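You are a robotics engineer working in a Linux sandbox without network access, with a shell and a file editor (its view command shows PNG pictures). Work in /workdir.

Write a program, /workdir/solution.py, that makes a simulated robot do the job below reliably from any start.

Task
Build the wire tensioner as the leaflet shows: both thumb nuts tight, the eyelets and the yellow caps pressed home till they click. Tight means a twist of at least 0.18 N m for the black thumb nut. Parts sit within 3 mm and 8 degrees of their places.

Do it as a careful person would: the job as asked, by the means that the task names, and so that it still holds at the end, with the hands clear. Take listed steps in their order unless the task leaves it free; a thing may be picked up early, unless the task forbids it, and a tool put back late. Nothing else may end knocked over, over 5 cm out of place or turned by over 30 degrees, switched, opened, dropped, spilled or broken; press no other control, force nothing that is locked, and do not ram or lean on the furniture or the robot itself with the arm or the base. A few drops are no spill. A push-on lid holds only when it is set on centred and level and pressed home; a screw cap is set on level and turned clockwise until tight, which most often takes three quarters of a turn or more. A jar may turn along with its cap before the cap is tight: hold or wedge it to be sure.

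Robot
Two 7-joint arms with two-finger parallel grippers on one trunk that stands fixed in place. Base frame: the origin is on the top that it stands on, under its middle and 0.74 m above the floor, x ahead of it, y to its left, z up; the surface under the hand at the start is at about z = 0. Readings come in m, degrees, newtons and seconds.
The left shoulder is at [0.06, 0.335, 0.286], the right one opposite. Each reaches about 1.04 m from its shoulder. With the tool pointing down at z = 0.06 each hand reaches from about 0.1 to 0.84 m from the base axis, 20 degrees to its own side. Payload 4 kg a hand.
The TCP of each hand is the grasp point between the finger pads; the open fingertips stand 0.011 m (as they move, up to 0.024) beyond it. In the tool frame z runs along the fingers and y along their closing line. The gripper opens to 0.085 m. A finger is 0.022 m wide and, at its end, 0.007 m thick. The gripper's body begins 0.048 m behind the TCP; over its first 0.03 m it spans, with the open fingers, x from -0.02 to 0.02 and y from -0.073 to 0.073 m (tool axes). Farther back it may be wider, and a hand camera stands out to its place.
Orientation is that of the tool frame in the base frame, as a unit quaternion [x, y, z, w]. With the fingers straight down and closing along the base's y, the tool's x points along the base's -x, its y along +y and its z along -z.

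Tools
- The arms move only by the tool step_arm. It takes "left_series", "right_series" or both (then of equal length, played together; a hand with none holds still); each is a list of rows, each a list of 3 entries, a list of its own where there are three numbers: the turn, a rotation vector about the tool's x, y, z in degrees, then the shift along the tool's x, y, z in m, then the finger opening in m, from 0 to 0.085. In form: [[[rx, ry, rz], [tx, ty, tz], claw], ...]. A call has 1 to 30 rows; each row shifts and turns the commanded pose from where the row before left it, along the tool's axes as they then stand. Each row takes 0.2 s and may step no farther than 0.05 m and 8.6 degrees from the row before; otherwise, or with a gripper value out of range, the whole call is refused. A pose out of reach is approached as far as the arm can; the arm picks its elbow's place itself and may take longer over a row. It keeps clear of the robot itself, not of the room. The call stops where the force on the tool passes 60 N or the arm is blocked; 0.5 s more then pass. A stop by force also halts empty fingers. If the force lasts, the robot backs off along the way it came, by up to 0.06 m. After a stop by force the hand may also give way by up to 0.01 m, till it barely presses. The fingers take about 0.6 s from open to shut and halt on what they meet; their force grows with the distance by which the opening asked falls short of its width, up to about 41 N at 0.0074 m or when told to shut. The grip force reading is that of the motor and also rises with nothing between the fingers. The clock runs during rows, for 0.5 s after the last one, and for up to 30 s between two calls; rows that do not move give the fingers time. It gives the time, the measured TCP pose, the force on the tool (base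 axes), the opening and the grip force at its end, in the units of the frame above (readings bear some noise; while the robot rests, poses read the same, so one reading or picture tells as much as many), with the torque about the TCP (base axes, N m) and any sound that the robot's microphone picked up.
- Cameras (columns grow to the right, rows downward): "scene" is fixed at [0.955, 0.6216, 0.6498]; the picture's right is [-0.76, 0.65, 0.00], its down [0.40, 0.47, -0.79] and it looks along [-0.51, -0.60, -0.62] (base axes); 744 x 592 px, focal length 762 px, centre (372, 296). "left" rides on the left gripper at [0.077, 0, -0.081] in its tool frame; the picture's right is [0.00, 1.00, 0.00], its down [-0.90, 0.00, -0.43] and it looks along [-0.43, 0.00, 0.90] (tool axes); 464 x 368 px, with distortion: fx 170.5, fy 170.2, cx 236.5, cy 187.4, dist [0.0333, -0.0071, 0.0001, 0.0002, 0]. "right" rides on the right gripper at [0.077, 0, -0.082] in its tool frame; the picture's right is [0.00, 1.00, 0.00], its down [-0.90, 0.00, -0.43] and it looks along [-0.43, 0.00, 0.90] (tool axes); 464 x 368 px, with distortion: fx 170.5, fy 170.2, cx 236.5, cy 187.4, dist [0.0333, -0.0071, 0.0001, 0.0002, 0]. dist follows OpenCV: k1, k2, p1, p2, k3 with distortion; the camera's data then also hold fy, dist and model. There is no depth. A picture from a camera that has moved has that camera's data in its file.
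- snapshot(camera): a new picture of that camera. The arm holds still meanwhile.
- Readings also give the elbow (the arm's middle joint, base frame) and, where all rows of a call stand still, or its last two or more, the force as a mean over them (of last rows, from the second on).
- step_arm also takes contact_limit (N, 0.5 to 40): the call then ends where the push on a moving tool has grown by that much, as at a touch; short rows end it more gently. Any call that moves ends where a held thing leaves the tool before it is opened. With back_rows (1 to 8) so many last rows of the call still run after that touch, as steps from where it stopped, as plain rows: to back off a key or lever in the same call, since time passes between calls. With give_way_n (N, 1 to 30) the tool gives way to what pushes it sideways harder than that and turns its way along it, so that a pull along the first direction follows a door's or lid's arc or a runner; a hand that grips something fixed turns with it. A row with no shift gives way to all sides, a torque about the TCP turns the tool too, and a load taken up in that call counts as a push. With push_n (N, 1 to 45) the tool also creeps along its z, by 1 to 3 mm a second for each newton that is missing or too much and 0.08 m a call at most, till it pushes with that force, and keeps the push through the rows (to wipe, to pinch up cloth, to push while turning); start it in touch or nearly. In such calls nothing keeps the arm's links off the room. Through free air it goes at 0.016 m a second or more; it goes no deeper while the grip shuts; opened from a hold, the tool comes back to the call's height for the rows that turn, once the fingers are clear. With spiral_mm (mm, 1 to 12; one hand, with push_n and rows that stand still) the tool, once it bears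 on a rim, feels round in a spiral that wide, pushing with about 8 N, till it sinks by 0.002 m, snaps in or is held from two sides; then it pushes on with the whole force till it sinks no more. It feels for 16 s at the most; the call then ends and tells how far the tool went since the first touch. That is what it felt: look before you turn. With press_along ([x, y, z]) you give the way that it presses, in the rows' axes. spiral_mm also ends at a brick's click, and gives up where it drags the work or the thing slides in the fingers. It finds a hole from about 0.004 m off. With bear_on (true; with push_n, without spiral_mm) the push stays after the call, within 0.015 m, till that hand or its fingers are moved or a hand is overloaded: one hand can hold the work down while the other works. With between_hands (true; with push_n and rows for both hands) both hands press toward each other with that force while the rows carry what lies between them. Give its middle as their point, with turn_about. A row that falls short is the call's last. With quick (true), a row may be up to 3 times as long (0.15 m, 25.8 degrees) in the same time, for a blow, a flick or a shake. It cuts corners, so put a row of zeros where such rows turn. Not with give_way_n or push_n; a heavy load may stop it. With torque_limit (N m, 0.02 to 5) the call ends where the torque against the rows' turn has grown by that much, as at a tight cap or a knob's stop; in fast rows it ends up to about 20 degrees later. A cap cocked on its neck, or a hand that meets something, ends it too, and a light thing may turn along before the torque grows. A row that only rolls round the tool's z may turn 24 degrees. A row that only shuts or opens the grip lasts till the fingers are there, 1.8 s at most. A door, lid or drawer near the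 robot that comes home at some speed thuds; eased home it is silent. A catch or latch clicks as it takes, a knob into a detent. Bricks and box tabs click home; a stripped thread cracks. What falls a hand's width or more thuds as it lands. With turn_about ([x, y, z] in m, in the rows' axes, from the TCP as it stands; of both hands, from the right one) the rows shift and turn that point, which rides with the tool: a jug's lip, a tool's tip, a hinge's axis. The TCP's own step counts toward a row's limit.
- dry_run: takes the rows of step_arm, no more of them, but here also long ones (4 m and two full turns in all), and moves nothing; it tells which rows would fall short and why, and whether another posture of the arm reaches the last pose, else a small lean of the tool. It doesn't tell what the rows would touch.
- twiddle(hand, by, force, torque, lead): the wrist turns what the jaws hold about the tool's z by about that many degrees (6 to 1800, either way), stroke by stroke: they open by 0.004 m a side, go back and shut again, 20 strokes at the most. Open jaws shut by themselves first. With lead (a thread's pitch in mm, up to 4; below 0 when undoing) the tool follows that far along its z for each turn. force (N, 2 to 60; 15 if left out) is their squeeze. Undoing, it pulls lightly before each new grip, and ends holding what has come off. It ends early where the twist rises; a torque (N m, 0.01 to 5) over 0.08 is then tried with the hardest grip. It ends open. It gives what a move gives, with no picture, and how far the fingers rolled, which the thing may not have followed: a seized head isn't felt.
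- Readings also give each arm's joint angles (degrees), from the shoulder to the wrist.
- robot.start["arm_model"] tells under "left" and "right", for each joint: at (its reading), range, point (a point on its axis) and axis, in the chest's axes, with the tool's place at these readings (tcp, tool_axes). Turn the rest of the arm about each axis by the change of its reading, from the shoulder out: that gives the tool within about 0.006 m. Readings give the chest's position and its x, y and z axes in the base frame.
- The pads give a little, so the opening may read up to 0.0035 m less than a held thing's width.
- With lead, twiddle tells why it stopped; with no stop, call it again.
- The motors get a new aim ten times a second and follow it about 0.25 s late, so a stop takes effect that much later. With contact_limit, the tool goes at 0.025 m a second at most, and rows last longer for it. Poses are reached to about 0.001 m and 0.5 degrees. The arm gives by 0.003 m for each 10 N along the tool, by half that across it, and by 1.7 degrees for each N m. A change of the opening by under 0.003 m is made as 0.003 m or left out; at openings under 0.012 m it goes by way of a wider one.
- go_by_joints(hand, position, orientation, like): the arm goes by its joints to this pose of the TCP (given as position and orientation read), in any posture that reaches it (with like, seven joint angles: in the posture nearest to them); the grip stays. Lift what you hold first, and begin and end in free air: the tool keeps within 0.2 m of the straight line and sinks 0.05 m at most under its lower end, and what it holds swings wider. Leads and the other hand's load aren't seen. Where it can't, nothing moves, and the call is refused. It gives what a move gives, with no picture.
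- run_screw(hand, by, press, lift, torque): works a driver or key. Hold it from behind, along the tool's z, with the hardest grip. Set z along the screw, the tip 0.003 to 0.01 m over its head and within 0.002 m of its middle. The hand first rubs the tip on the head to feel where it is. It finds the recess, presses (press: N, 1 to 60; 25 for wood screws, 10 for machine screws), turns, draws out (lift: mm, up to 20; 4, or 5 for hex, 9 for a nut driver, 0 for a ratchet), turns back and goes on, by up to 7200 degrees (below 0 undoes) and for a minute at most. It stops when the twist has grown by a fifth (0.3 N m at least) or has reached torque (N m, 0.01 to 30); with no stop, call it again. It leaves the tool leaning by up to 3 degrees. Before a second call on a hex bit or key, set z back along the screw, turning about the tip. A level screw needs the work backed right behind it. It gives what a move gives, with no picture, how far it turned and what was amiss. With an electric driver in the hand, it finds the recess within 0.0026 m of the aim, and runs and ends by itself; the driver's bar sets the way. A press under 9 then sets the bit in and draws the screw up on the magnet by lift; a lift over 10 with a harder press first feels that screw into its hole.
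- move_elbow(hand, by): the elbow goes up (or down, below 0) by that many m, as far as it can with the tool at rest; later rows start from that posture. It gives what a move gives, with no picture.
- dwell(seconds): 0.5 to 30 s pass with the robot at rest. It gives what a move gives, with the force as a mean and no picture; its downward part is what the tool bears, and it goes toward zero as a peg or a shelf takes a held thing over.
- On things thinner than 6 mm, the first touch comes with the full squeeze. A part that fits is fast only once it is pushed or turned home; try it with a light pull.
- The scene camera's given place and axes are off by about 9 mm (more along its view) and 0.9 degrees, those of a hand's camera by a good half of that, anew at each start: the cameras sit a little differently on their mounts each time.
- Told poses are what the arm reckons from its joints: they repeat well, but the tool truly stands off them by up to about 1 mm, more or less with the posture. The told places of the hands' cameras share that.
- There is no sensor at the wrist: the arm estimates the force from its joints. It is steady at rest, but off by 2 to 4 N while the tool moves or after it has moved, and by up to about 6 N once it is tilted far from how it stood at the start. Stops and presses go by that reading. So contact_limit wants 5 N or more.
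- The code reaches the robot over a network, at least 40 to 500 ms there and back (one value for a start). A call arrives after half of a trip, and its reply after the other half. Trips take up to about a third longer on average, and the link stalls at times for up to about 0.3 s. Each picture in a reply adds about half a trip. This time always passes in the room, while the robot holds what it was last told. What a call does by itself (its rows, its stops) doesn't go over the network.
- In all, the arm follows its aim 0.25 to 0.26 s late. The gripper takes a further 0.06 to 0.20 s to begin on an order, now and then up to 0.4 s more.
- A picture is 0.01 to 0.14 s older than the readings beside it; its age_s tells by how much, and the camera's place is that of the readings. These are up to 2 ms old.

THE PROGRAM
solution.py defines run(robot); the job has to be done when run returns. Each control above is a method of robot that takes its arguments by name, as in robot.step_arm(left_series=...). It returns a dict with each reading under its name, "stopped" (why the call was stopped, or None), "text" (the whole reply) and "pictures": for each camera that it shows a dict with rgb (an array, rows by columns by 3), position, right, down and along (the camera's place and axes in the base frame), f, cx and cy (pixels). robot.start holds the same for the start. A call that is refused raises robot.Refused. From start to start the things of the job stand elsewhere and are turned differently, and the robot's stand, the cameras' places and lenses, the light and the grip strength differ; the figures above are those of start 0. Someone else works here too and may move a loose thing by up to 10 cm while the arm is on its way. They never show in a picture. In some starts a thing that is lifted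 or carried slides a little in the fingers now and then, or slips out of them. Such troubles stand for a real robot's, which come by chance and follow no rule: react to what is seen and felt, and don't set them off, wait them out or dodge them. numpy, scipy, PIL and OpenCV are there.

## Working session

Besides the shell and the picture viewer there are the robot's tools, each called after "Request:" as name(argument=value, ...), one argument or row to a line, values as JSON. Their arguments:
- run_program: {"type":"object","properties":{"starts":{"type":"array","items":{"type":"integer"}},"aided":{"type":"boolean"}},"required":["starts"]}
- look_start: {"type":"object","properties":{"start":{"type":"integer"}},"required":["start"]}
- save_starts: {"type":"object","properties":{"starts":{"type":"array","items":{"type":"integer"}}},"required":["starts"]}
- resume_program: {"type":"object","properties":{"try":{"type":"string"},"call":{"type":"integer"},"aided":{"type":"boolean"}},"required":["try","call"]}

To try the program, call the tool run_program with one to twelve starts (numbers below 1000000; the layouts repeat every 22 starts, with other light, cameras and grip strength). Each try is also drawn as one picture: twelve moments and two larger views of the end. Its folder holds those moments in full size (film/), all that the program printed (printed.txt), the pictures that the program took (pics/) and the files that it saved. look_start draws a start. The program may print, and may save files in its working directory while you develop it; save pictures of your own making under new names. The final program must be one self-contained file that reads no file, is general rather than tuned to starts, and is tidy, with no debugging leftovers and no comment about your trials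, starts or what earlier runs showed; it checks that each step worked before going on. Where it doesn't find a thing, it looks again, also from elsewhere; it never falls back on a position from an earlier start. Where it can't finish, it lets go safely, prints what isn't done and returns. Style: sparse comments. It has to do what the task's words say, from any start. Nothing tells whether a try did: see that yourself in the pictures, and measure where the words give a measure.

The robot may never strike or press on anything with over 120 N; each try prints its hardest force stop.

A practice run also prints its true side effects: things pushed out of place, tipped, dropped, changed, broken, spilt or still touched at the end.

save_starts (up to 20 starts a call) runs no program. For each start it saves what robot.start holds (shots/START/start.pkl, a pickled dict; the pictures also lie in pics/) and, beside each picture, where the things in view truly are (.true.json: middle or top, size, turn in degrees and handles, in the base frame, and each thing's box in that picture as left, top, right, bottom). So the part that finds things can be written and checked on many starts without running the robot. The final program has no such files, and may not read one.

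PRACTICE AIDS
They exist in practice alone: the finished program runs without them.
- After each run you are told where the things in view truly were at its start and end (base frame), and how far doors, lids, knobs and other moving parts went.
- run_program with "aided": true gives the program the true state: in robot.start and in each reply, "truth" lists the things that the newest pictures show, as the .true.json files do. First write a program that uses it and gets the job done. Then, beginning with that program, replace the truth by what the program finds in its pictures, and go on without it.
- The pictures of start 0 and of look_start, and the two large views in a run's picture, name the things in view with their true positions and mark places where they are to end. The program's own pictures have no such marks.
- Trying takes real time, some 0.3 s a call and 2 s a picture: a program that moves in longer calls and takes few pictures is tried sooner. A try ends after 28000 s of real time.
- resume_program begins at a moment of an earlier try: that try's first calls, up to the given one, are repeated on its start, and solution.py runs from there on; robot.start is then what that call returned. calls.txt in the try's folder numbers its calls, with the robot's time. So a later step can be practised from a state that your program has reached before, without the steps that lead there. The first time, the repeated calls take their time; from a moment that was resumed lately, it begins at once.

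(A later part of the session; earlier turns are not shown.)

```bash
cd /workdir; cat src/e_job.py
```

```text
# ---------------------------------------------------------------- getting about

NO_HAND = np.empty((0, 4))


def approach(poses, step=None):
    """Where the hand starts straight down and where it works; on the table, first where it stops to look."""
    if step:
        return np.stack([raised(poses, max(step.entry + 10 * MM, 25 * MM)), poses])
    near = poses @ frame(25 * MM * poses[..., 2, 0], 0, 25 * MM * poses[..., 2, 2])
    return np.stack([raised(poses @ frame(z=-40 * MM), 40 * MM), near, poses])


class Pilot:
    """Moves one arm at a time clear of everything known, the other one parked."""

    def __init__(self, robot, bench):
        self.bench = bench
        self.arms = [Arm(robot, side) for side in ('left', 'right')]
        self.shunned = []
        self.choose_parking()

    def other(self, arm):
        return self.arms[arm is self.arms[0]]

    def is_parked(self, arm):
        return arm.is_at(arm.parking)

    def around(self, arm, radii, swings, heights, tilts=(0,)):
        """Tool poses round the arm's shoulder, the camera outward; swings count toward the arm's own side."""
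        radius, swing, z, tilt = grid(radii, swings, heights, tilts)
        x, y, _ = arm.chain.shoulder
        swing = swing * np.sign(y)
        angle = np.radians(swing)
        return tool_frame(x + radius * np.cos(angle), y + radius * np.sin(angle), z, swing, tilt)

    def choose_parking(self):
        for arm in self.arms:
            poses = self.around(arm, [.33], [50, 35, 20, 10, 0, -10], [.25, .33, .41])
            centres, radii = arm.chain.spheres(arm.chain.posture(poses), hand_spheres(.085))
            room = (distance_to(self.bench.fixtures(), centres) - radii).min(1)
            liking = poses[:, 1, 3] * np.sign(arm.chain.shoulder[1]) - .3 * poses[:, 2, 3] + 50 * np.minimum(room, .02)
            arm.parking = poses[np.argmax(liking - self.wariness(arm, poses[None]))]

    def wariness(self, arm, stages):
        """Grows with each mishap that the arm has had near a column of poses."""
        return sum(3 * ((gap(pose, stages) < .03) & (abs(stages - pose).max((2, 3)) < .3)).any(0)
                   for side, pose in self.shunned if side == arm.side)

    def room(self, arm, postures, hand, others, without=None):
        """Each posture's distance from the nearest obstacle, and from the table."""
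        centres, radii = arm.chain.spheres(postures, hand)
        solids = self.bench.solids(without) + self.other(arm).chain.solids(others)
        if without:
            solids.append(without.solid)
        return (distance_to(solids, centres) - radii).min(1), (centres[..., 2] - radii).min(1)

    def effort(self, arm, stages, opening, target=None):
        """How awkward it is to go through each column of poses; infinite where it can't be done."""
        other = self.other(arm)
        postures = arm.chain.posture(stages.reshape(-1, 4, 4)).reshape(len(stages), -1, 7)
        effort = np.max([arm.chain.strain(q) for q in postures], axis=0)
        able = np.isfinite(effort)
        if able.any():
            parked = other.chain.posture(other.parking[None])[0]
            rooms = self.room(arm, postures[:, able].reshape(-1, 7), hand_spheres(opening), parked, target)
            room, height = np.reshape(rooms, (2, len(stages), -1))
            tight = (1 - np.minimum(room / (15 * MM), 1)).sum(0)
            effort[able] += np.where(np.minimum(room, height).min(0) > 0, .7 * tight, np.inf)
        return effort + self.wariness(arm, stages)

    def grip_efforts(self, arm, poses, choices, step=None, target=None):
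        """The effort of each grip (rows) on a part at each pose (columns)."""
        efforts = np.empty((len(choices), len(poses)))
        for opening in {grip.opening for grip in choices}:
            alike = [i for i, grip in enumerate(choices) if grip.opening == opening]
            tools = np.concatenate([poses @ choices[i].pose for i in alike])
            efforts[alike] = self.effort(arm, approach(tools, step), opening, target).reshape(len(alike), -1)
        return efforts

    def look_down(self, arm, pose):
        """Goes above the pose, turned as little as lets the camera see the plate steeply."""
        heading, tilt, rise = grid(yaw_of(pose) + np.arange(-180, 180, 30), [-30, -15, 0, 15, 30, 40], [.055, .11])
        poses = tool_frame(*pose[:2, 3], pose[2, 3] + rise, heading, tilt)
        dislike = norm(turn(pose, poses), axis=1) / 20 + 20 * rise + np.maximum(-tilt, 0) / 2
        self.travel(arm, poses[np.argmin(self.effort(arm, poses[None], arm.opening) + dislike)])

    def clearance(self, arm, sweeps):
        """The least room along each run of postures."""
        room = np.min(self.room(arm, sweeps.reshape(-1, 7), arm.hand(), self.other(arm).joints), axis=0)
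        return room.reshape(sweeps.shape[:-1]).min(-1)

    def detours(self, arm, start, end, need):
        """Grows a tree of clear steps from either end; gives the ways on which the two meet."""
        def nearest(postures, branches):
            tips = np.array([branch[-1] for branch in branches])
            index = norm(postures[:, None] - tips, axis=2).argmin(1)
            clear = self.clearance(arm, np.linspace(postures, tips[index], 16, axis=1)) > need
            return [branches[i] + [posture] for i, posture in zip(index[clear], postures[clear])], np.flatnonzero(clear)

        chain, random = arm.chain, np.random.default_rng(len(self.shunned))
        open_air = chain.posture(self.around(arm, [.32, .45], np.arange(-75, 46, 15), [.2, .34]))
        lowest = chain.forward(np.array([start, end]))[0][:, 2, 3].min()
        trees = [[start]], [[end]]
        for growing, other in [trees, trees[::-1]] * 10:
            open_air[:, 6] = random.uniform(*sorted([start[6], end[6]]), len(open_air))
            nearby = [growing[i][-1] for i in random.integers(len(growing), size=70)]
            aims = np.vstack([open_air[::2], nearby + random.normal(0, (.07, .1, 0, .14, .1, .14, .2), (70, 7))])
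            aims = aims[np.isfinite(chain.strain(aims)) & (chain.forward(aims)[0][:, 2, 3] > lowest)]
            grown = nearest(aims, growing)[0]
            if grown:
                growing += grown
                joined = nearest(np.array([way[-1] for way in grown]), other)
                ways = [grown[i] + rest[-2::-1] for rest, i in zip(*joined)]
                for way in sorted(ways, key=lambda way: norm(np.diff(way, axis=0), axis=1).sum())[:6]:
                    yield way if growing is trees[0] else way[::-1]

    def clear_route(self, arm, goal, onward):
        """Tries ways through the joints' space: straight, over the top, then round about."""
        chain, others, refusals = arm.chain, self.other(arm).joints, 0
        start, end = chain.settle(arm.joints[None], arm.pose)[0], chain.posture(goal[None])[0]
        if not np.isfinite([start, end]).all():
            return None
        need = min(self.clearance(arm, start[None]), np.clip(self.clearance(arm, end[None]), 0, 15 * MM)) - 3 * MM
        plain = [[start, end]] + [[start, chain.settle(start[None], raised(arm.pose, height), 8)[0],
                                   chain.posture(raised(goal, height)[None])[0], end] for height in (.05, .12, .2)]
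        for route in concatenated(plain, self.detours(arm, start, end, need)):
            poses = arm.path(route) if np.isfinite(route).all() else None
            trail = chain.follow(arm.joints, poses + onward) if poses else None
            if trail is None or onward and self.room(arm, trail[len(poses):], NO_HAND, others)[0].min() < -10 * MM:
                continue
            trail = np.vstack([arm.joints, trail[:len(poses)]])
            sweep = np.linspace(trail[:-1], trail[1:], 5).reshape(-1, 7)
            if self.clearance(arm, sweep) > min(need, max(need - 5 * MM, 0)):
                if arm.allows(poses + onward):
                    return arm.paced(poses, trail)
                refusals += 1
                if refusals == 4:
                    break
        return None

    def travel(self, arm, goal, then=None):
        """Takes the hand through free air to the goal, such that it can `then` go straight on."""
        if not self.is_parked(self.other(arm)):
            self.park(self.other(arm))
        self.fly(arm, goal, [] if then is None else line(goal, then))

    def swing_over(self, arm, goal):
        posture = arm.chain.posture(aloft(goal)[None])[0]
        sweep = np.linspace(arm.chain.settle(arm.joints[None], aloft(arm.pose), 8)[0], posture, 60)
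        if np.isfinite(sweep).all() and self.clearance(arm, sweep) > 10 * MM:
            arm.swing(posture)

    def retrace(self, arm):
        """Backs out of a dead end, the way that the hand came."""
        if arm.flights:
            way = arm.flights.pop()[::-1]
            poses = line(arm.aim, way[0]) + way
            trail = arm.chain.follow(arm.joints, poses)
            if trail is not None and self.clearance(arm, trail) > min(self.clearance(arm, trail[:1]), 0) - 3 * MM:
                arm.play(poses)

    def fly(self, arm, goal, onward):
        try:
            poses = self.clear_route(arm, goal, onward)
            for remedy in (arm.lift_elbow, lambda: self.swing_over(arm, goal), arm.unwind, lambda: self.retrace(arm)):
                if poses is None:
                    remedy()
                    poses = self.clear_route(arm, goal, onward)
            if poses is None:
                raise Retry(f'no clear way for the {arm.side} arm')
            way = [arm.aim] + poses
            arm.play(poses)
            arm.aim = arm.pose
            if arm.stopped or gap(arm.pose, goal) > .02:
                raise Retry(f'the {arm.side} arm was held up: {arm.stopped}')
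            arm.flights = [] if goal is arm.parking else arm.flights + [way]
            if not arm.is_at(goal):
                arm.move(goal)
            arm.lift_elbow()
        except Retry:
            self.shunned.append((arm.side, goal))
            raise

    def park(self, arm):
        self.rise(arm)
        try:
            self.fly(arm, arm.parking, [])
        except Retry:
            self.choose_parking()
            raise

    def rise(self, arm):
        """Straight up, till the hand is above everything on the table; backward where the robot's body bars that."""
        hand = arm.hand()
        short = .07 - (carry(arm.pose, hand[:, :3])[:, 2] - hand[:, 3]).min()
        try:
            if short > 5 * MM:
                arm.move(raised(arm.pose, short))
        except Retry:
            if arm.stopped or arm.has_lost_load():
                raise
            arm.move(arm.pose @ frame(z=-50 * MM))


# ---------------------------------------------------------------- the job

# At first these parts only settle a little into their place: by at least this much more than beside it.
SHALLOW = {'pad': .7 * MM, 'nut': MM, 'eyelet': MM}


@dataclass
class Pick:
    arm: Arm
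    thing: Thing
    grip: Grip
    turn: np.ndarray
    direct: bool
    effort: float

    @property
    def pose(self):
        return self.thing.pose @ self.turn @ self.grip.pose


class Builder:
    def __init__(self, robot):
        self.robot, self.bench = robot, Bench()
        self.pilot = Pilot(robot, self.bench)
        self.arms = self.pilot.arms
        self.plate_moved = False
        self.lost_at = self.searched = None
        self.balks = 0
        self.shown, self.clicked = [], []
        self.tries, self.slides, self.turned = Counter(), Counter(), Counter()

    # ---- looking

    def look(self, arm):
        view = arm.view()
        self.plate_moved |= self.bench.plate is not None and plate_has_left(view, self.bench.plate)
        self.shown = self.bench.note(view, arm.held_in(view))
        return view

    def scene(self):
        return View(self.robot.snapshot(camera='scene')['pictures']['scene'])

    def survey(self, found, focus, spread=.45):
        """Looks from place after place, each showing the most of what is unseen near the focus."""
        bench, views, options = self.bench, [], []
        for arm in self.arms:
            poses = self.pilot.around(arm, [.3, .42, .54, .66], np.arange(-100, 61, 20), [.16, .26], [-15, 0, 25])
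            for pose in poses[self.pilot.effort(arm, poses[None], .085) < 2.5]:
                eye = pose @ arm.camera
                pixels = arm.first_view.project(bench.cells, eye)
                near = norm(bench.cells - eye[:3, 3], axis=1) < min(.5, 1.7 * eye[2, 3])
                options.append((arm, pose, near & arm.first_view.shows(pixels, 15) & (pixels[:, 1] < 210)))
        away = np.where(distance_to(bench.fixtures(), bench.cells) > 0, norm(bench.cells - focus, axis=1), np.inf)
        for k in range(16):
            if found(views) or not options:
                break
            likely = np.exp(-(away / min(spread + .04 * k, .45)) ** 2)
            gains = [(bench.unseen * likely)[cells].sum() / (1 + gap(arm.pose, pose) + self.pilot.is_parked(arm))
                     for arm, pose, cells in options]
            arm, pose, _ = options.pop(int(np.argmax(gains)))
            with suppress(Retry):
                self.pilot.travel(arm, pose)
                views.append(self.look(arm))
        return views

    def views_of_plate(self, arm, place):
        """Pictures from all round the wrist's range."""
        heading, tilt, away = grid(np.arange(0, 360, 15), [0, 20], [.25, .32])
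        poses = tool_frame(*place[:3, 3], heading, tilt) @ frame(.18 * away - .077, 0, .081 - away)
        effort = self.pilot.effort(arm, poses[None], .085) + 5 * away
        rolls = np.degrees(arm.chain.posture(poses)[:, 6])
        views = []
        for i, roll in enumerate(np.array([115, 40, -40, -115]) * (1 if arm.joints[6] > 0 else -1)):
            choice = effort + abs(rolls - roll) / 15 + abs(tilt - 20 * (i % 2)) / 20
            choice[~np.isfinite(effort)] = np.inf
            if np.isfinite(choice.min()):
                effort[choice.argmin()] = np.inf
                with suppress(Retry):
                    self.pilot.travel(arm, poses[choice.argmin()])
                    views.append(arm.view())
        return views

    def views_round(self, thing, size):
        """Close, slanting pictures of a thing from three sides."""
        middle, options, views = thing.middle, [], []
        circle = np.arange(0, 360, 30)
        bearing, heading, tilt, away = grid(circle, circle, [0, 20], np.add([.16, .21], .6 * size))
        sides = frame(yaw=bearing, pitch=38)[:, :3, 2]
        rays = middle + sides * np.linspace(.03, .15, 13)[:, None, None]
        hidden = np.clip(6 - distance_to(self.bench.solids(thing), rays).min(0) / (2 * MM), 0, 14)
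        eyes = frame(*(middle + away[:, None] * sides).T) @ tool_frame(0, 0, 0, heading, tilt)
        for arm in self.arms:
            poses = eyes @ frame(*-arm.camera[:3, 3])
            pixels = arm.first_view.project(middle[None], poses @ arm.camera)[:, 0]
            effort = self.pilot.effort(arm, poses[None], arm.claw) + 20 * away + hidden + self.pilot.is_parked(arm)
< truncated lines 302-493 >
...move(thing)
        self.miss(thing.pose)
        options = list(islice(self.drags(thing), 1 + (self.balks - 1) // 3 % 3))
        if not options:
            raise Retry(f'the {thing.kind} is out of reach')
        arm, touch, shift, on_top = options[-1]
        arm.claw = 0
        self.pilot.travel(arm, approach(touch)[0])
        self.pilot.travel(arm, raised(touch, 25 * MM), touch)
        for _ in range(2):
            arm.feel(raised(touch, -8 * MM * on_top))
        if on_top:
            pressing = raised(arm.aim, -2 * MM)
            arm.play([pressing] + line(pressing, shift @ pressing, 4 * MM))
        else:
            arm.feel(shift @ arm.aim)
        self.bench.things.append(replace(thing, pose=shift @ thing.pose, checked=False, askew=False, doubt=0))
        arm.aim = arm.pose
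        arm.move(approach(arm.pose)[0])

    def balk(self, arm, pose, reason):
        self.pilot.shunned.append((arm.side, pose))
        self.balks += 1
        raise Retry(reason)

    def aim_at(self, pick):
        """Goes near the part and sees exactly where it is; returns the stops on the way down to it."""
        arm, thing, bench = pick.arm, pick.thing, self.bench
        name, kind, planned = thing.kind, KINDS[thing.kind], pick.pose
        arm.claw = pick.grip.opening
        self.pilot.travel(arm, approach(planned)[0])
        view = self.look(arm)
        if thing not in bench.things or thing.kind != name:
            self.miss(thing.pose)
            raise Retry(f'the {name} is not where it was')
        if not thing.askew:
            pose, support = fit([view], kind.outline, thing.pose, (1.5, 1.5) if thing in self.shown else (6, 3, 1.5),
                                (0, 1) if kind.is_round else (0, 1, 5))
            if thing not in self.shown and support < .55:
                thing.distrust()
                raise Retry(f'the {name} does not look as it should')
            thing.pose = pose
        stops = approach(pick.pose)
        if (norm(turn(planned, pick.pose)) > 15 or pick.direct and not bench.lies_free(thing)
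                or np.isinf(self.pilot.effort(arm, stops[:, None], pick.grip.opening, thing)[0])):
            self.balk(arm, planned, f'the {name} needs another grip')
        return stops

    def take(self, pick):
        arm, thing, grip, bench = pick.arm, pick.thing, pick.grip, self.bench
        name, kind, stops = thing.kind, KINDS[thing.kind], self.aim_at(pick)
        self.pilot.travel(arm, *stops[1:])
        for _ in range(2):
            if not arm.is_at(stops[2]):
                arm.feel(stops[2])
        if not arm.is_at(stops[2]):
            thing.checked = not thing.askew
            self.balk(arm, stops[2], f'something is in the way of the fingers at the {name}')
        arm.set_claw(0)
        soft = name in LOOKALIKE and grip.width / 3 < arm.opening < grip.width - 3.5 * MM
        if not (soft or -3.5 * MM < arm.opening - grip.width < 2 * MM):
            thing.distrust()
            arm.set_claw(grip.opening)
            self.balk(arm, stops[2], f'the fingers missed the {name}')
        if name in LOOKALIKE and grip.width > 2 * kind.height:
            thing.kind, thing.felt = 'pad' if soft else 'disc', True
        if thing.kind != name:
            arm.set_claw(grip.opening)
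            bench.sort_lookalikes()
            raise Retry(f'that is a {thing.kind}')
        in_hand = inv(grip.pose)
        in_hand[[0, 2], 3] = (inv(arm.pose) @ thing.pose @ pick.turn)[[0, 2], 3]
        bench.things.remove(thing)
        arm.load = Load(name, grip, in_hand, arm.opening, sure=not thing.askew or (thing.pose @ pick.turn)[2, 2] > .95)
        if pick.direct:
            arm.load.pixels = arm.view().margin(kind, arm.pose @ in_hand)
        if arm.is_caught():
            raise Retry(f'the {name} is stuck fast')
        self.pilot.rise(arm)
        bench.slack = self.balks = 0

    def set_aside(self, arm, step):
        """Puts the held part on a free place from which it is easy to fit."""
        bench, pilot, load, kind = self.bench, self.pilot, arm.load, KINDS[arm.load.kind]
        onward = {hand: self.seat_efforts(hand, step, kind.fitting).min(1) for hand in self.arms}
        spots = bench.free_spots((kind.length / 2 + 25) * MM)
        reach = np.array([norm(spots - hand.chain.shoulder * (1, 1, 0), axis=1) for hand in self.arms])
        spots = spots[np.argsort((abs(reach - .5) ** 2).sum(0) * 10 + .3 * norm(spots - arm.pose[:3, 3], axis=1))]
        best_effort, best = np.inf, None
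        for i, spot in enumerate(spots[::len(spots) // 40 + 1]):
            poses = frame(*spot, np.arange(0, 360, 15))
            down = pilot.grip_efforts(arm, poses @ load.grip.rest, [load.grip])[0]
            again = np.min([(pilot.grip_efforts(hand, poses, kind.fitting) + onward[hand][:, None]).min(0)
                            + .4 * (hand is not arm) for hand in self.arms], axis=0)
            efforts = down + np.minimum(again.min() if kind.is_round else again, 12 + i)
            if efforts.min() < best_effort:
                best_effort, best = efforts.min(), poses[efforts.argmin()]
            if best_effort < min(effort.min() for effort in onward.values()) + 2 + .15 * i:
                break
        if best is None:
            raise Retry(f'no free place for the {load.kind}')
        stops = approach(best @ load.grip.rest @ inv(load.pose))
        pilot.travel(arm, stops[0])
        self.look(arm)
        if distance_to(bench.solids(), carry(best, kind.outline[:, :3])).min() < 10 * MM:
            self.balk(arm, stops[2], 'the free place is taken')
        pilot.travel(arm, *stops[1:])
        for _ in range(2):
            if arm.pose[2, 3] > stops[2, 2, 3] + 3 * MM:
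                arm.feel(raised(stops[2], -MM))
        arm.let_go()
        bench.things.append(Thing(load.kind, kind.colour, best, kind.prisms, .3, 1., 1., felt=True, checked=load.sure))
        arm.move(stops[1])
        pilot.travel(arm, stops[0])
        self.look(arm)

    # ---- fitting

    def thread_on(self, arm, step, seated):
        """Lowers the held part onto its post or into its slot, dabbing round for the hole where it stands on top."""
        entry, rest = raised(seated, step.entry), raised(seated, step.rest)
        arm.move(raised(entry, 4 * MM), within=.4 * MM)
        if step.kind in SHALLOW:
            beside = arm.dab(entry @ frame(y=5 * MM))
            return arm.search(raised(entry, -beside), SHALLOW[step.kind], 30)
        for _ in range(6):
            arm.feel(raised(arm.aim, rest[2, 3] - arm.aim[2, 3] - 2 * MM))
            if arm.pose[2, 3] - rest[2, 3] < min(5 * MM, (step.entry - step.rest) / 2):
                return True
            level = raised(arm.aim, arm.pose[2, 3] - arm.aim[2, 3])
            if not arm.search(level, 1.3 * MM, 30 if level[2, 3] > entry[2, 3] - 4 * MM else 8):
                break
        return False

    def insert(self, arm, step):
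        """Sets the held part in its place, and presses it home if it is one that clicks."""
        bench, kind = self.bench, KINDS[step.kind]
        for bench.slack in SLACKS:
            efforts = self.seat_efforts(arm, step, [arm.load.grip])[0]
            if np.isfinite(efforts.min()):
                break
        else:
            raise Retry('the seat is out of reach with this grip')
        hold = kind.turns[efforts.argmin()] @ inv(arm.load.pose)
        self.pilot.look_down(arm, approach(bench.seat(step) @ hold, step)[0])
        uncovered = self.follow_plate(arm).ground & arm.load.pixels
        if uncovered.sum() > 25 and self.slides[step] < 3:
            self.slides[step] += 1
            raise Retry(f'the {step.kind} has slid in the fingers')
        above, seated = approach(bench.seat(step) @ hold, step)
        self.pilot.travel(arm, above, seated)
        arm.clicked = False
        is_on = self.thread_on(arm, step, seated)
        if is_on and step.kind in CLICKING:
            arm.press(26, seated[2, 3] - 2 * MM)
            is_on = arm.clicked or arm.pose[2, 3] - seated[2, 3] < step.rest + 1.5 * MM
        if not is_on:
            raise Retry(f'the {step.name} does not go on')
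        arm.let_go()
        bench.fitted.append(step)
        arm.move(above)
        self.clicked += [step] * arm.clicked

    def write_off(self, step):
        self.bench.fitted.remove(step)
        self.miss(self.bench.seat(step))
        raise Retry(f'the {step.name} has not stayed on')

    def shows_on_seat(self, step, view):
        seat = self.bench.seat(step)
        pose, support = fit([view], KINDS[step.kind].outline, seat, (2, 1.5), (2,), any_tone=True)
        return support > .4 and gap(pose, seat) < 4 * MM

    def confirm(self, step):
        """Looks whether the part sits on its seat, in doubt also from elsewhere."""
        seat = self.bench.seat(step)
        arm = min(self.arms, key=lambda arm: gap(arm.pose, seat))
        self.pilot.look_down(arm, tool_frame(*raised(seat, max(step.entry, .015) + .034)[:3, 3], yaw_of(arm.pose), 0))
        if not (self.shows_on_seat(step, self.follow_plate(arm))
                or any(self.shows_on_seat(step, view) for view in self.views_of_plate(arm, seat))):
            self.write_off(step)

    def go_over(self, step, choices, whole_turn=False):
        """Brings an empty hand over a fitted part; returns it and its pose for work there."""
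        upright = frame(yaw=np.arange(0, 360, 15))
        if step.kind == 'eyelet':
            upright = frame(pitch=-90) @ frame(6.5 * MM) @ upright
        options = []
        for arm, grip in product(self.arms, choices):
            efforts = self.pilot.grip_efforts(arm, self.bench.seat(step) @ upright, [grip], step)[0]
            efforts += grip.penalty + .4 * self.pilot.is_parked(arm) + 4 * whole_turn * np.isinf(efforts).mean()
            options.append((efforts.min(), arm, upright[efforts.argmin()] @ grip.pose))
        effort, arm, hold = min(options, key=lambda option: option[0])
        if np.isinf(effort):
            raise Retry(f'the {step.name} is out of reach')
        arm.claw = choices[0].opening
        self.pilot.look_down(arm, approach(self.bench.seat(step) @ hold, step)[0])
        self.follow_plate(arm)
        above, seated = approach(self.bench.seat(step) @ hold, step)
        self.pilot.travel(arm, above, seated)
        return arm, seated

    def tighten(self, step):
        grip = KINDS['nut'].fitting[0]
        arm, seated = self.go_over(step, [grip], whole_turn=True)

        def level_with_nut():
            left_to_go = np.clip(step.rest - self.turned[step] / 360 * THREAD_PITCH * MM, 0, step.rest)
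            arm.move(frame(*(raised(seated, left_to_go + MM) - arm.pose)[:3, 3]) @ arm.pose)

        def twiddle(by, **options):
            level_with_nut()
            reply = arm.call('twiddle', hand=arm.side, by=by, lead=np.sign(by) * THREAD_PITCH, **options)
            self.turned[step] += reply['fingers rolled']
            return 'torque' in (arm.stopped or '')

        level_with_nut()
        arm.set_claw(0)
        width = arm.opening
        arm.set_claw(grip.opening)
        if abs(width - grip.width) > 4 * MM:
            self.turned[step] = 0
            self.write_off(step)
        tight = 0
        for call in range(8):
            tight = tight + 1 if twiddle(90 if tight else 800, torque=.3) else 0
            if tight == 2:
                break
            if tight and self.turned[step] < 360 and call < 2:
                # It binds at the top of the thread: back off and start anew.
                twiddle(-180)
                tight = 0
        arm.set_claw(grip.opening)
        arm.move(raised(arm.pose, .07))
        if tight < 2:
            raise Retry(f'the {step.name} is not tight')

    def push_home(self, step):
        """Presses a part that has not clicked with the shut fingertips."""
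        top = 20 if step.kind == 'eyelet' else 14
        arm, seated = self.go_over(step, pushes(top))
        arm.set_claw(0)
        arm.clicked = False
        arm.feel(raised(seated, -MM))
        arm.press(52, seated[2, 3] - 5 * MM)
        depth = seated[2, 3] - arm.pose[2, 3]
        arm.move(raised(arm.pose, .06))
        if arm.clicked:
            self.clicked.append(step)
        elif depth > 3.5 * MM:
            self.write_off(step)

    def tidy_hands(self, step):
        """After a mishap: up, and rid of whatever is held."""
        for arm in self.arms:
            if arm.load and (arm.has_lost_load() or arm.is_caught()):
                if norm((arm.pose @ arm.load.pose - self.bench.seat(step))[:2, 3]) < 8 * MM:
                    self.bench.fitted.append(step)
                self.miss(arm.pose)
                arm.let_go()
            self.pilot.rise(arm)
            if self.plate_moved and not self.pilot.is_parked(arm):
                self.find_plate_again(arm)
            if arm.load:
                arm.load.sure = False
                self.set_aside(arm, step)

    def put_on(self, step):
        for _ in range(5):
            pick = self.choose_pick(step)
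            self.take(pick)
            if pick.direct:
                self.tries[pick.arm, step] += 1
                return self.insert(pick.arm, step)
            self.set_aside(pick.arm, step)
        raise Retry(f'found no grip with which to fit the {step.name}')

    def attempt(self, step):
        self.bench.slack = 0.
        self.tidy_hands(step)
        if step not in self.bench.fitted:
            self.put_on(step)
        if step.kind == 'nut':
            self.tighten(step)
        elif step.kind in CLICKING:
            for _ in range(3):
                if step not in self.clicked:
                    self.push_home(step)
        else:
            self.confirm(step)

    def finish(self):
        for arm in self.arms:
            if arm.load:
                with suppress(Retry):
                    self.tidy_hands(STEPS[len(self.bench.fitted)])
            if arm.load:
                with suppress(Retry):
                    arm.feel(raised(arm.pose, -arm.pose[2, 3]))
                arm.let_go()
        for arm in self.arms:
            with suppress(Retry):
                if not self.pilot.is_parked(arm):
                    self.pilot.park(arm)


def persist(action, tries):
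    for _ in range(tries):
        try:
            action()
            return True
        except (Retry, ValueError, cv2.error) as trouble:
            print(trouble)
    return False


def run(robot):
    builder = Builder(robot)
    left = list(STEPS)
    if persist(builder.get_bearings, 3):
        while left and persist(lambda: builder.attempt(left[0]), 24):
            left.pop(0)
    builder.finish()
    left = [step for step in STEPS if step in left or step.kind in CLICKING and step not in builder.clicked]
    print('not done: ' + ', '.join(step.name for step in left) if left else 'the tensioner is built')
```

```bash
cd /workdir; for s in 210 211 212; do echo == $s; cat runs/053_start$s/printed.txt | head -30; grep -n -i -E "snap|pop|click" runs/053_start$s/log.txt | cut -c1-220; done; cat postcrop.py; cat devlog.py
```

```text
== 210
[260] the fingers missed the disc
[1359] the tensioner is built
45:[72 150s]     step_arm {} (385.5,78.7,45.6 y-5.6) F [-1.2, 1.6, 18.2] op 0.0221 q  ['heard: snap']
72:[117 232s]     step_arm {} (115.2,20.2,41.4 y-5.8) F [1.3, 0.4, 17.2] op 0.0221 q  ['heard: snap']
314:[456 1225s]     step_arm {} (207.0,103.0,52.6 y69.8) F [-1.8, -2.7, 21.2] op 0.0156 q  ['heard: snap']
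329:[481 1272s]     step_arm {} (167.3,20.6,49.0 y-80.2) F [-2.5, 0.5, 13.9] op 0.0156 q  ['heard: snap']
359:[526 1350s]     step_arm {} (125.0,93.5,62.3 y74.2) F [-1.1, 1.4, 0.4] op 0.0288 q  ['heard: snap']
== 211
[336] the wheel slipped out of the fingers
[357] the tension wheel has not stayed on
[1257] the tensioner is built
40:[64 124s]     step_arm {} (260.7,63.2,39.5 y-90.1) F [-2.5, 0.8, 14.3] op 0.022 q  ['heard: snap']
69:[109 201s]     step_arm {} (345.4,-163.1,40.7 y90.1) F [-2.4, 3.2, 13.6] op 0.022 q  ['heard: snap']
318:[454 1116s]     step_arm {} (252.6,-80.5,53.0 y-60.2) F [-2.6, 2.6, 21.1] op 0.0158 q  ['heard: snap']
350:[513 1195s]     step_arm {} (339.9,-111.4,59.8 y-60.0) F [-3.5, 3.7, 30.7] op 0.0 q  ['heard: snap']
375:[548 1246s]     step_arm {} (269.3,-159.0,61.3 y-71.0) F [-2.9, 1.5, 12.8] op 0.0155 q  ['heard: snap']
== 212
[192] the fingers missed the disc
[946] the cap over the plate pulley does not go on
[1093] the tensioner is built
35:[56 102s]     step_arm {} (336.7,-90.7,39.5 y-0.6) F [1.9, 2.7, 11.1] op 0.022 q  ['heard: snap']
63:[106 170s]     step_arm {} (564.6,-5.6,40.6 y178.6) F [-4.7, -4.2, 23.5] op 0.022 q  ['heard: snap']
294:[460 985s]     step_arm {} (480.9,-99.1,52.0 y-45.3) F [-0.2, 2.3, 17.3] op 0.0158 q  ['heard: snap']
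309:[487 1018s]     step_arm {} (511.1,-11.4,48.6 y29.0) F [-1.1, -2.4, 23.0] op 0.0158 q  ['heard: snap']
340:[535 1085s]     step_arm {} (557.8,-82.3,61.3 y33.5) F [0.7, -2.6, 12.5] op 0.0155 q  ['heard: snap']
"""postcrop.py RUN x y yaw [RUN x y yaw ...]: the latest wrist pictures that show post A / the IN eyelet / the caps"""
import sys, glob, cv2, json, os, numpy as np
from vt import frame, carry
rows=[]; a=sys.argv[1:]
for r,x,y,yaw in zip(a[::4],a[1::4],a[2::4],a[3::4]):
    P=frame(float(x),float(y),0,float(yaw)); ims=[]
    fs=sorted([f for f in glob.glob(f'/workdir/runs/{r}/pics/*.png') if 'scene' not in f], key=lambda f:-int(os.path.basename(f).split('_')[0]))
    for p,n in (((-.075,-.035,.045),3),((.03,-.042,.03),1)):
        q=carry(P,np.array([p]))[0]; k=0
        for f in fs:
            j=json.load(open(f[:-3]+'json')); j=j.get('camera',j)
            d=q-np.array(j['position']); z=d@np.array(j['along'])
            if z<.05 or z>.3: continue
            u=j['cx']+j['f']*(d@np.array(j['right']))/z; v=j['cy']+j['f']*(d@np.array(j['down']))/z
            if not(40<u<424 and 35<v<215): continue
            c=cv2.getRectSubPix(cv2.imread(f),(130,130),(float(u),float(v))); c=cv2.resize(c,(390,390),interpolation=cv2.INTER_CUBIC)
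            cv2.putText(c,r+' '+os.path.basename(f)[:-4],(4,18),0,.55,(0,255,255),2); ims.append(c); k+=1
            if k==n: break
    while len(ims)<4: ims.append(np.zeros((390,390,3),np.uint8))
    rows.append(np.hstack(ims))
cv2.imwrite('/workdir/m.png',np.vstack(rows))


# ---- development log
import sys, time, functools, os, pickle, traceback
_log = open('log.txt','w',buffering=1)
_state = {'t': 0, 'n': 0, 't0': time.time(), 'views': [], 'truth': None}
_print = print
def L(*a): _print(f"[{_state['n']} {_state['t']:.0f}s]", *a, file=_log)
def print(*a): L('!!', *a); _log is sys.stdout or _print(f"[{_state['t']:.0f}]", *a)
def P(T): return f"({T[0,3]*1e3:.1f},{T[1,3]*1e3:.1f},{T[2,3]*1e3:.1f} y{yaw_of(T):.1f})"
def TP(T): return f"({T[0,3]*1e3:.0f},{T[1,3]*1e3:.0f},{T[2,3]*1e3:.0f} h{yaw_of(T):.0f} t{np.degrees(np.arcsin(T[2,0])):.0f})"
def wrap(cls, name, before=None, after=None):
    f = getattr(cls, name)
    @functools.wraps(f)
    def g(*a, **k):
        if before: before(*a, **k)
        r = f(*a, **k)
        if after: after(r, *a, **k)
        return r
    setattr(cls, name, g)
def _call(r, arm, control, **k):
    _state['t'] = r['time']; _state['n'] += 1
    if r.get('truth'): _state['truth'] = r['truth']
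    extra = [x[:150] for x in r['text'].split('\n') if x and not (control == 'move_elbow' and 'reach' in x) and not x.startswith(('left_', 'right_', 'time', 'chest', 'left joints', 'right joints'))]
    _press.append((arm.pose[2, 3], arm.force[2]))
    extra = [x for x in extra if 'changed by as much' not in x and 'so far' not in x]
    if extra or control != 'step_arm' or abs(arm.force[2]) > 40:
        L('   ', control, {a: b for a, b in k.items() if a in ('contact_limit', 'push_n', 'by')}, P(arm.pose), 'F', r[arm.side + '_ft_force'], 'op', arm.opening, 'q', np.degrees(arm.joints).round().astype(int).tolist() if control != 'step_arm' or any('reach' in e for e in extra) else '', [e.replace('the force on the tool changed by as much as was asked', 'TOUCH').split('; the comm')[0] for e in extra])
wrap(Arm, 'call', after=_call)
wrap(Arm, 'allows', after=lambda r, arm, poses: r or L('    dry run refused', TP(poses[-1]), arm.robot.dry_run(**{arm.side + '_series': arm.rows(poses[::-(len(poses) // 31 + 1)][::-1])})['text'][:260]))
wrap(Pilot, 'fly', after=lambda r, s, arm, *a: L('  flew', arm.side, TP(arm.pose), np.degrees(arm.joints).round().astype(int).tolist()))
wrap(Builder, 'attempt', before=lambda s, step: L('STEP', step.name, 'real', round(time.time() - _state['t0'])))
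wrap(Builder, 'choose_pick', after=lambda p, s, step: L('  pick', p.arm.side, p.thing.kind, P(p.thing.pose), TP(p.pose), 'direct' if p.direct else 'aside', f'e{p.effort:.1f} s{p.thing.support:.2f} w{p.thing.whiteness:.2f}'))
wrap(Builder, 'take', after=lambda r, s, p: L('  took', P(p.thing.pose), f's{p.thing.support:.2f} op {p.arm.opening*1e3:.1f}', 'in hand', ((p.arm.load.pose - inv(p.grip.pose))[:3, 3] * 1e3).round(1)))
_dabs = []
wrap(Arm, 'dab', after=lambda r, arm, place: _dabs.append(f"{(arm.pose - _state['seated'])[0,3]*1e3:.1f},{(arm.pose - _state['seated'])[1,3]*1e3:.1f}:{r*1e3:.1f}/{arm.force[2]:.0f}"))
wrap(Arm, 'search', after=lambda r, arm, *a: (L('    search', r, ' '.join(_dabs)), _dabs.clear()))
wrap(Builder, 'thread_on', before=lambda s, arm, step, seated: _state.update(seated=seated), after=lambda r, s, arm, step, seated: L('    threaded', r, ((arm.pose - seated)[:3, 3] * 1e3).round(1), 'rest', step.rest * 1e3, 'entry', round(step.entry * 1e3, 1)))
wrap(Arm, 'feel', after=lambda r, arm, goal: L('    feel', 'touch' if arm.stopped else 'free', ((arm.pose - goal)[:3, 3] * 1e3).round(1), 'F', arm.force[2]))
_press = []
wrap(Arm, 'press', before=lambda arm, *a: _press.clear(), after=lambda r, arm, force, floor: L('    press', force, arm.clicked, ' '.join(f'{(z - floor) * 1e3:.1f}/{f:.0f}' for z, f in _press)))
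def _height(s, step, view):
    seat = s.bench.seat(step); pose, support = fit([view], KINDS[step.kind].outline, seat, (2, 1.5), (2,), any_tone=True)
    return f'{(pose - seat)[2, 3] * 1e3:.1f}({support:.2f})'
wrap(Builder, 'shows_on_seat', after=lambda r, s, step, v: L('    height', _height(s, step, v) + ('' if r else '!')))
wrap(Builder, 'follow_plate', after=lambda r, s, arm: L('    plate', P(s.bench.plate), _true_plate(), 'uncovered', (r.ground & arm.load.pixels).sum() if arm.load else '', 'lever', P(inv(LEVER_SEAT) @ s.bench.lever) if s.bench.lever is not LEVER_SEAT else ''))
wrap(Builder, 'locate_plate', after=lambda r, s, arm, *a, **k: L('  located', len(r), P(s.bench.plate), (arm.mount[:3] * 1e3).round(1), np.degrees(arm.mount[3:]).round(2)))
wrap(Builder, 'get_bearings', after=lambda r, s: L('BEARINGS', s.bench.leaflet is not None and P(s.bench.leaflet), '; '.join(f'{t.kind or t.colour} {t.pose[0,3]*1e3:.0f},{t.pose[1,3]*1e3:.0f}' for t in s.bench.things)))
wrap(Builder, 'set_aside', after=lambda r, s, arm, step: L('  aside', TP(arm.pose)))
wrap(Arm, 'let_go', before=lambda arm: L('    let go, part at', P(arm.pose @ arm.load.pose)))

wrap(Builder, 'examine', after=lambda r, s, t, name: L('  examined', name, '->', t.kind, P(t.pose), 'askew' if t.askew else '', f'tilt {np.degrees(np.arccos(t.pose[2, 2].clip(-1, 1))):.0f} doubt {t.doubt}', [(x['name'][-8:], x['centre'], x['tilt']) for x in _state['truth'] or () if norm(t.middle - x['centre']) < .03]))
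wrap(Builder, 'search', before=lambda s, name, known: L('  search for', name, known))
def _true_plate(): return [(t['centre'][:2], t['yaw']) for t in _state['truth'] or () if 'plate' in t['name']]
def _view(arm):
    r = arm.robot.snapshot(camera=arm.side); _state['n'] += 1; _state['truth'] = r.get('truth')
    if _log is not sys.stdout:
        p = dict(r['pictures'][arm.side]); p['rgb'] = cv2.imencode('.png', p['rgb'])[1]
        with open('views.pkl', 'ab') as f: pickle.dump(dict(n=_state['n'], side=arm.side, picture=p, mount=arm.mount, pose=arm.pose, load=arm.load and (arm.load.kind, arm.load.pose), truth=r.get('truth'), where=[s.name for s in traceback.extract_stack()[-12:] if s.name != 'g']), f)
    return View(r['pictures'][arm.side], arm.mount)
Arm.view = _view
wrap(Builder, 'scene', after=lambda r, s: _state.update(n=_state['n'] + 1))
_drags = Builder.drags
def _logged(s, t):
    for x in _drags(s, t):
        L('  stroke', x[0].side, 'top' if x[3] else 'behind', TP(x[1]), f'r{np.degrees(np.arcsin(x[1][2, 1])):.0f}', (x[2][:2, 3] * 1e3).round(), 'slack', s.bench.slack); yield x
Builder.drags = _logged
```

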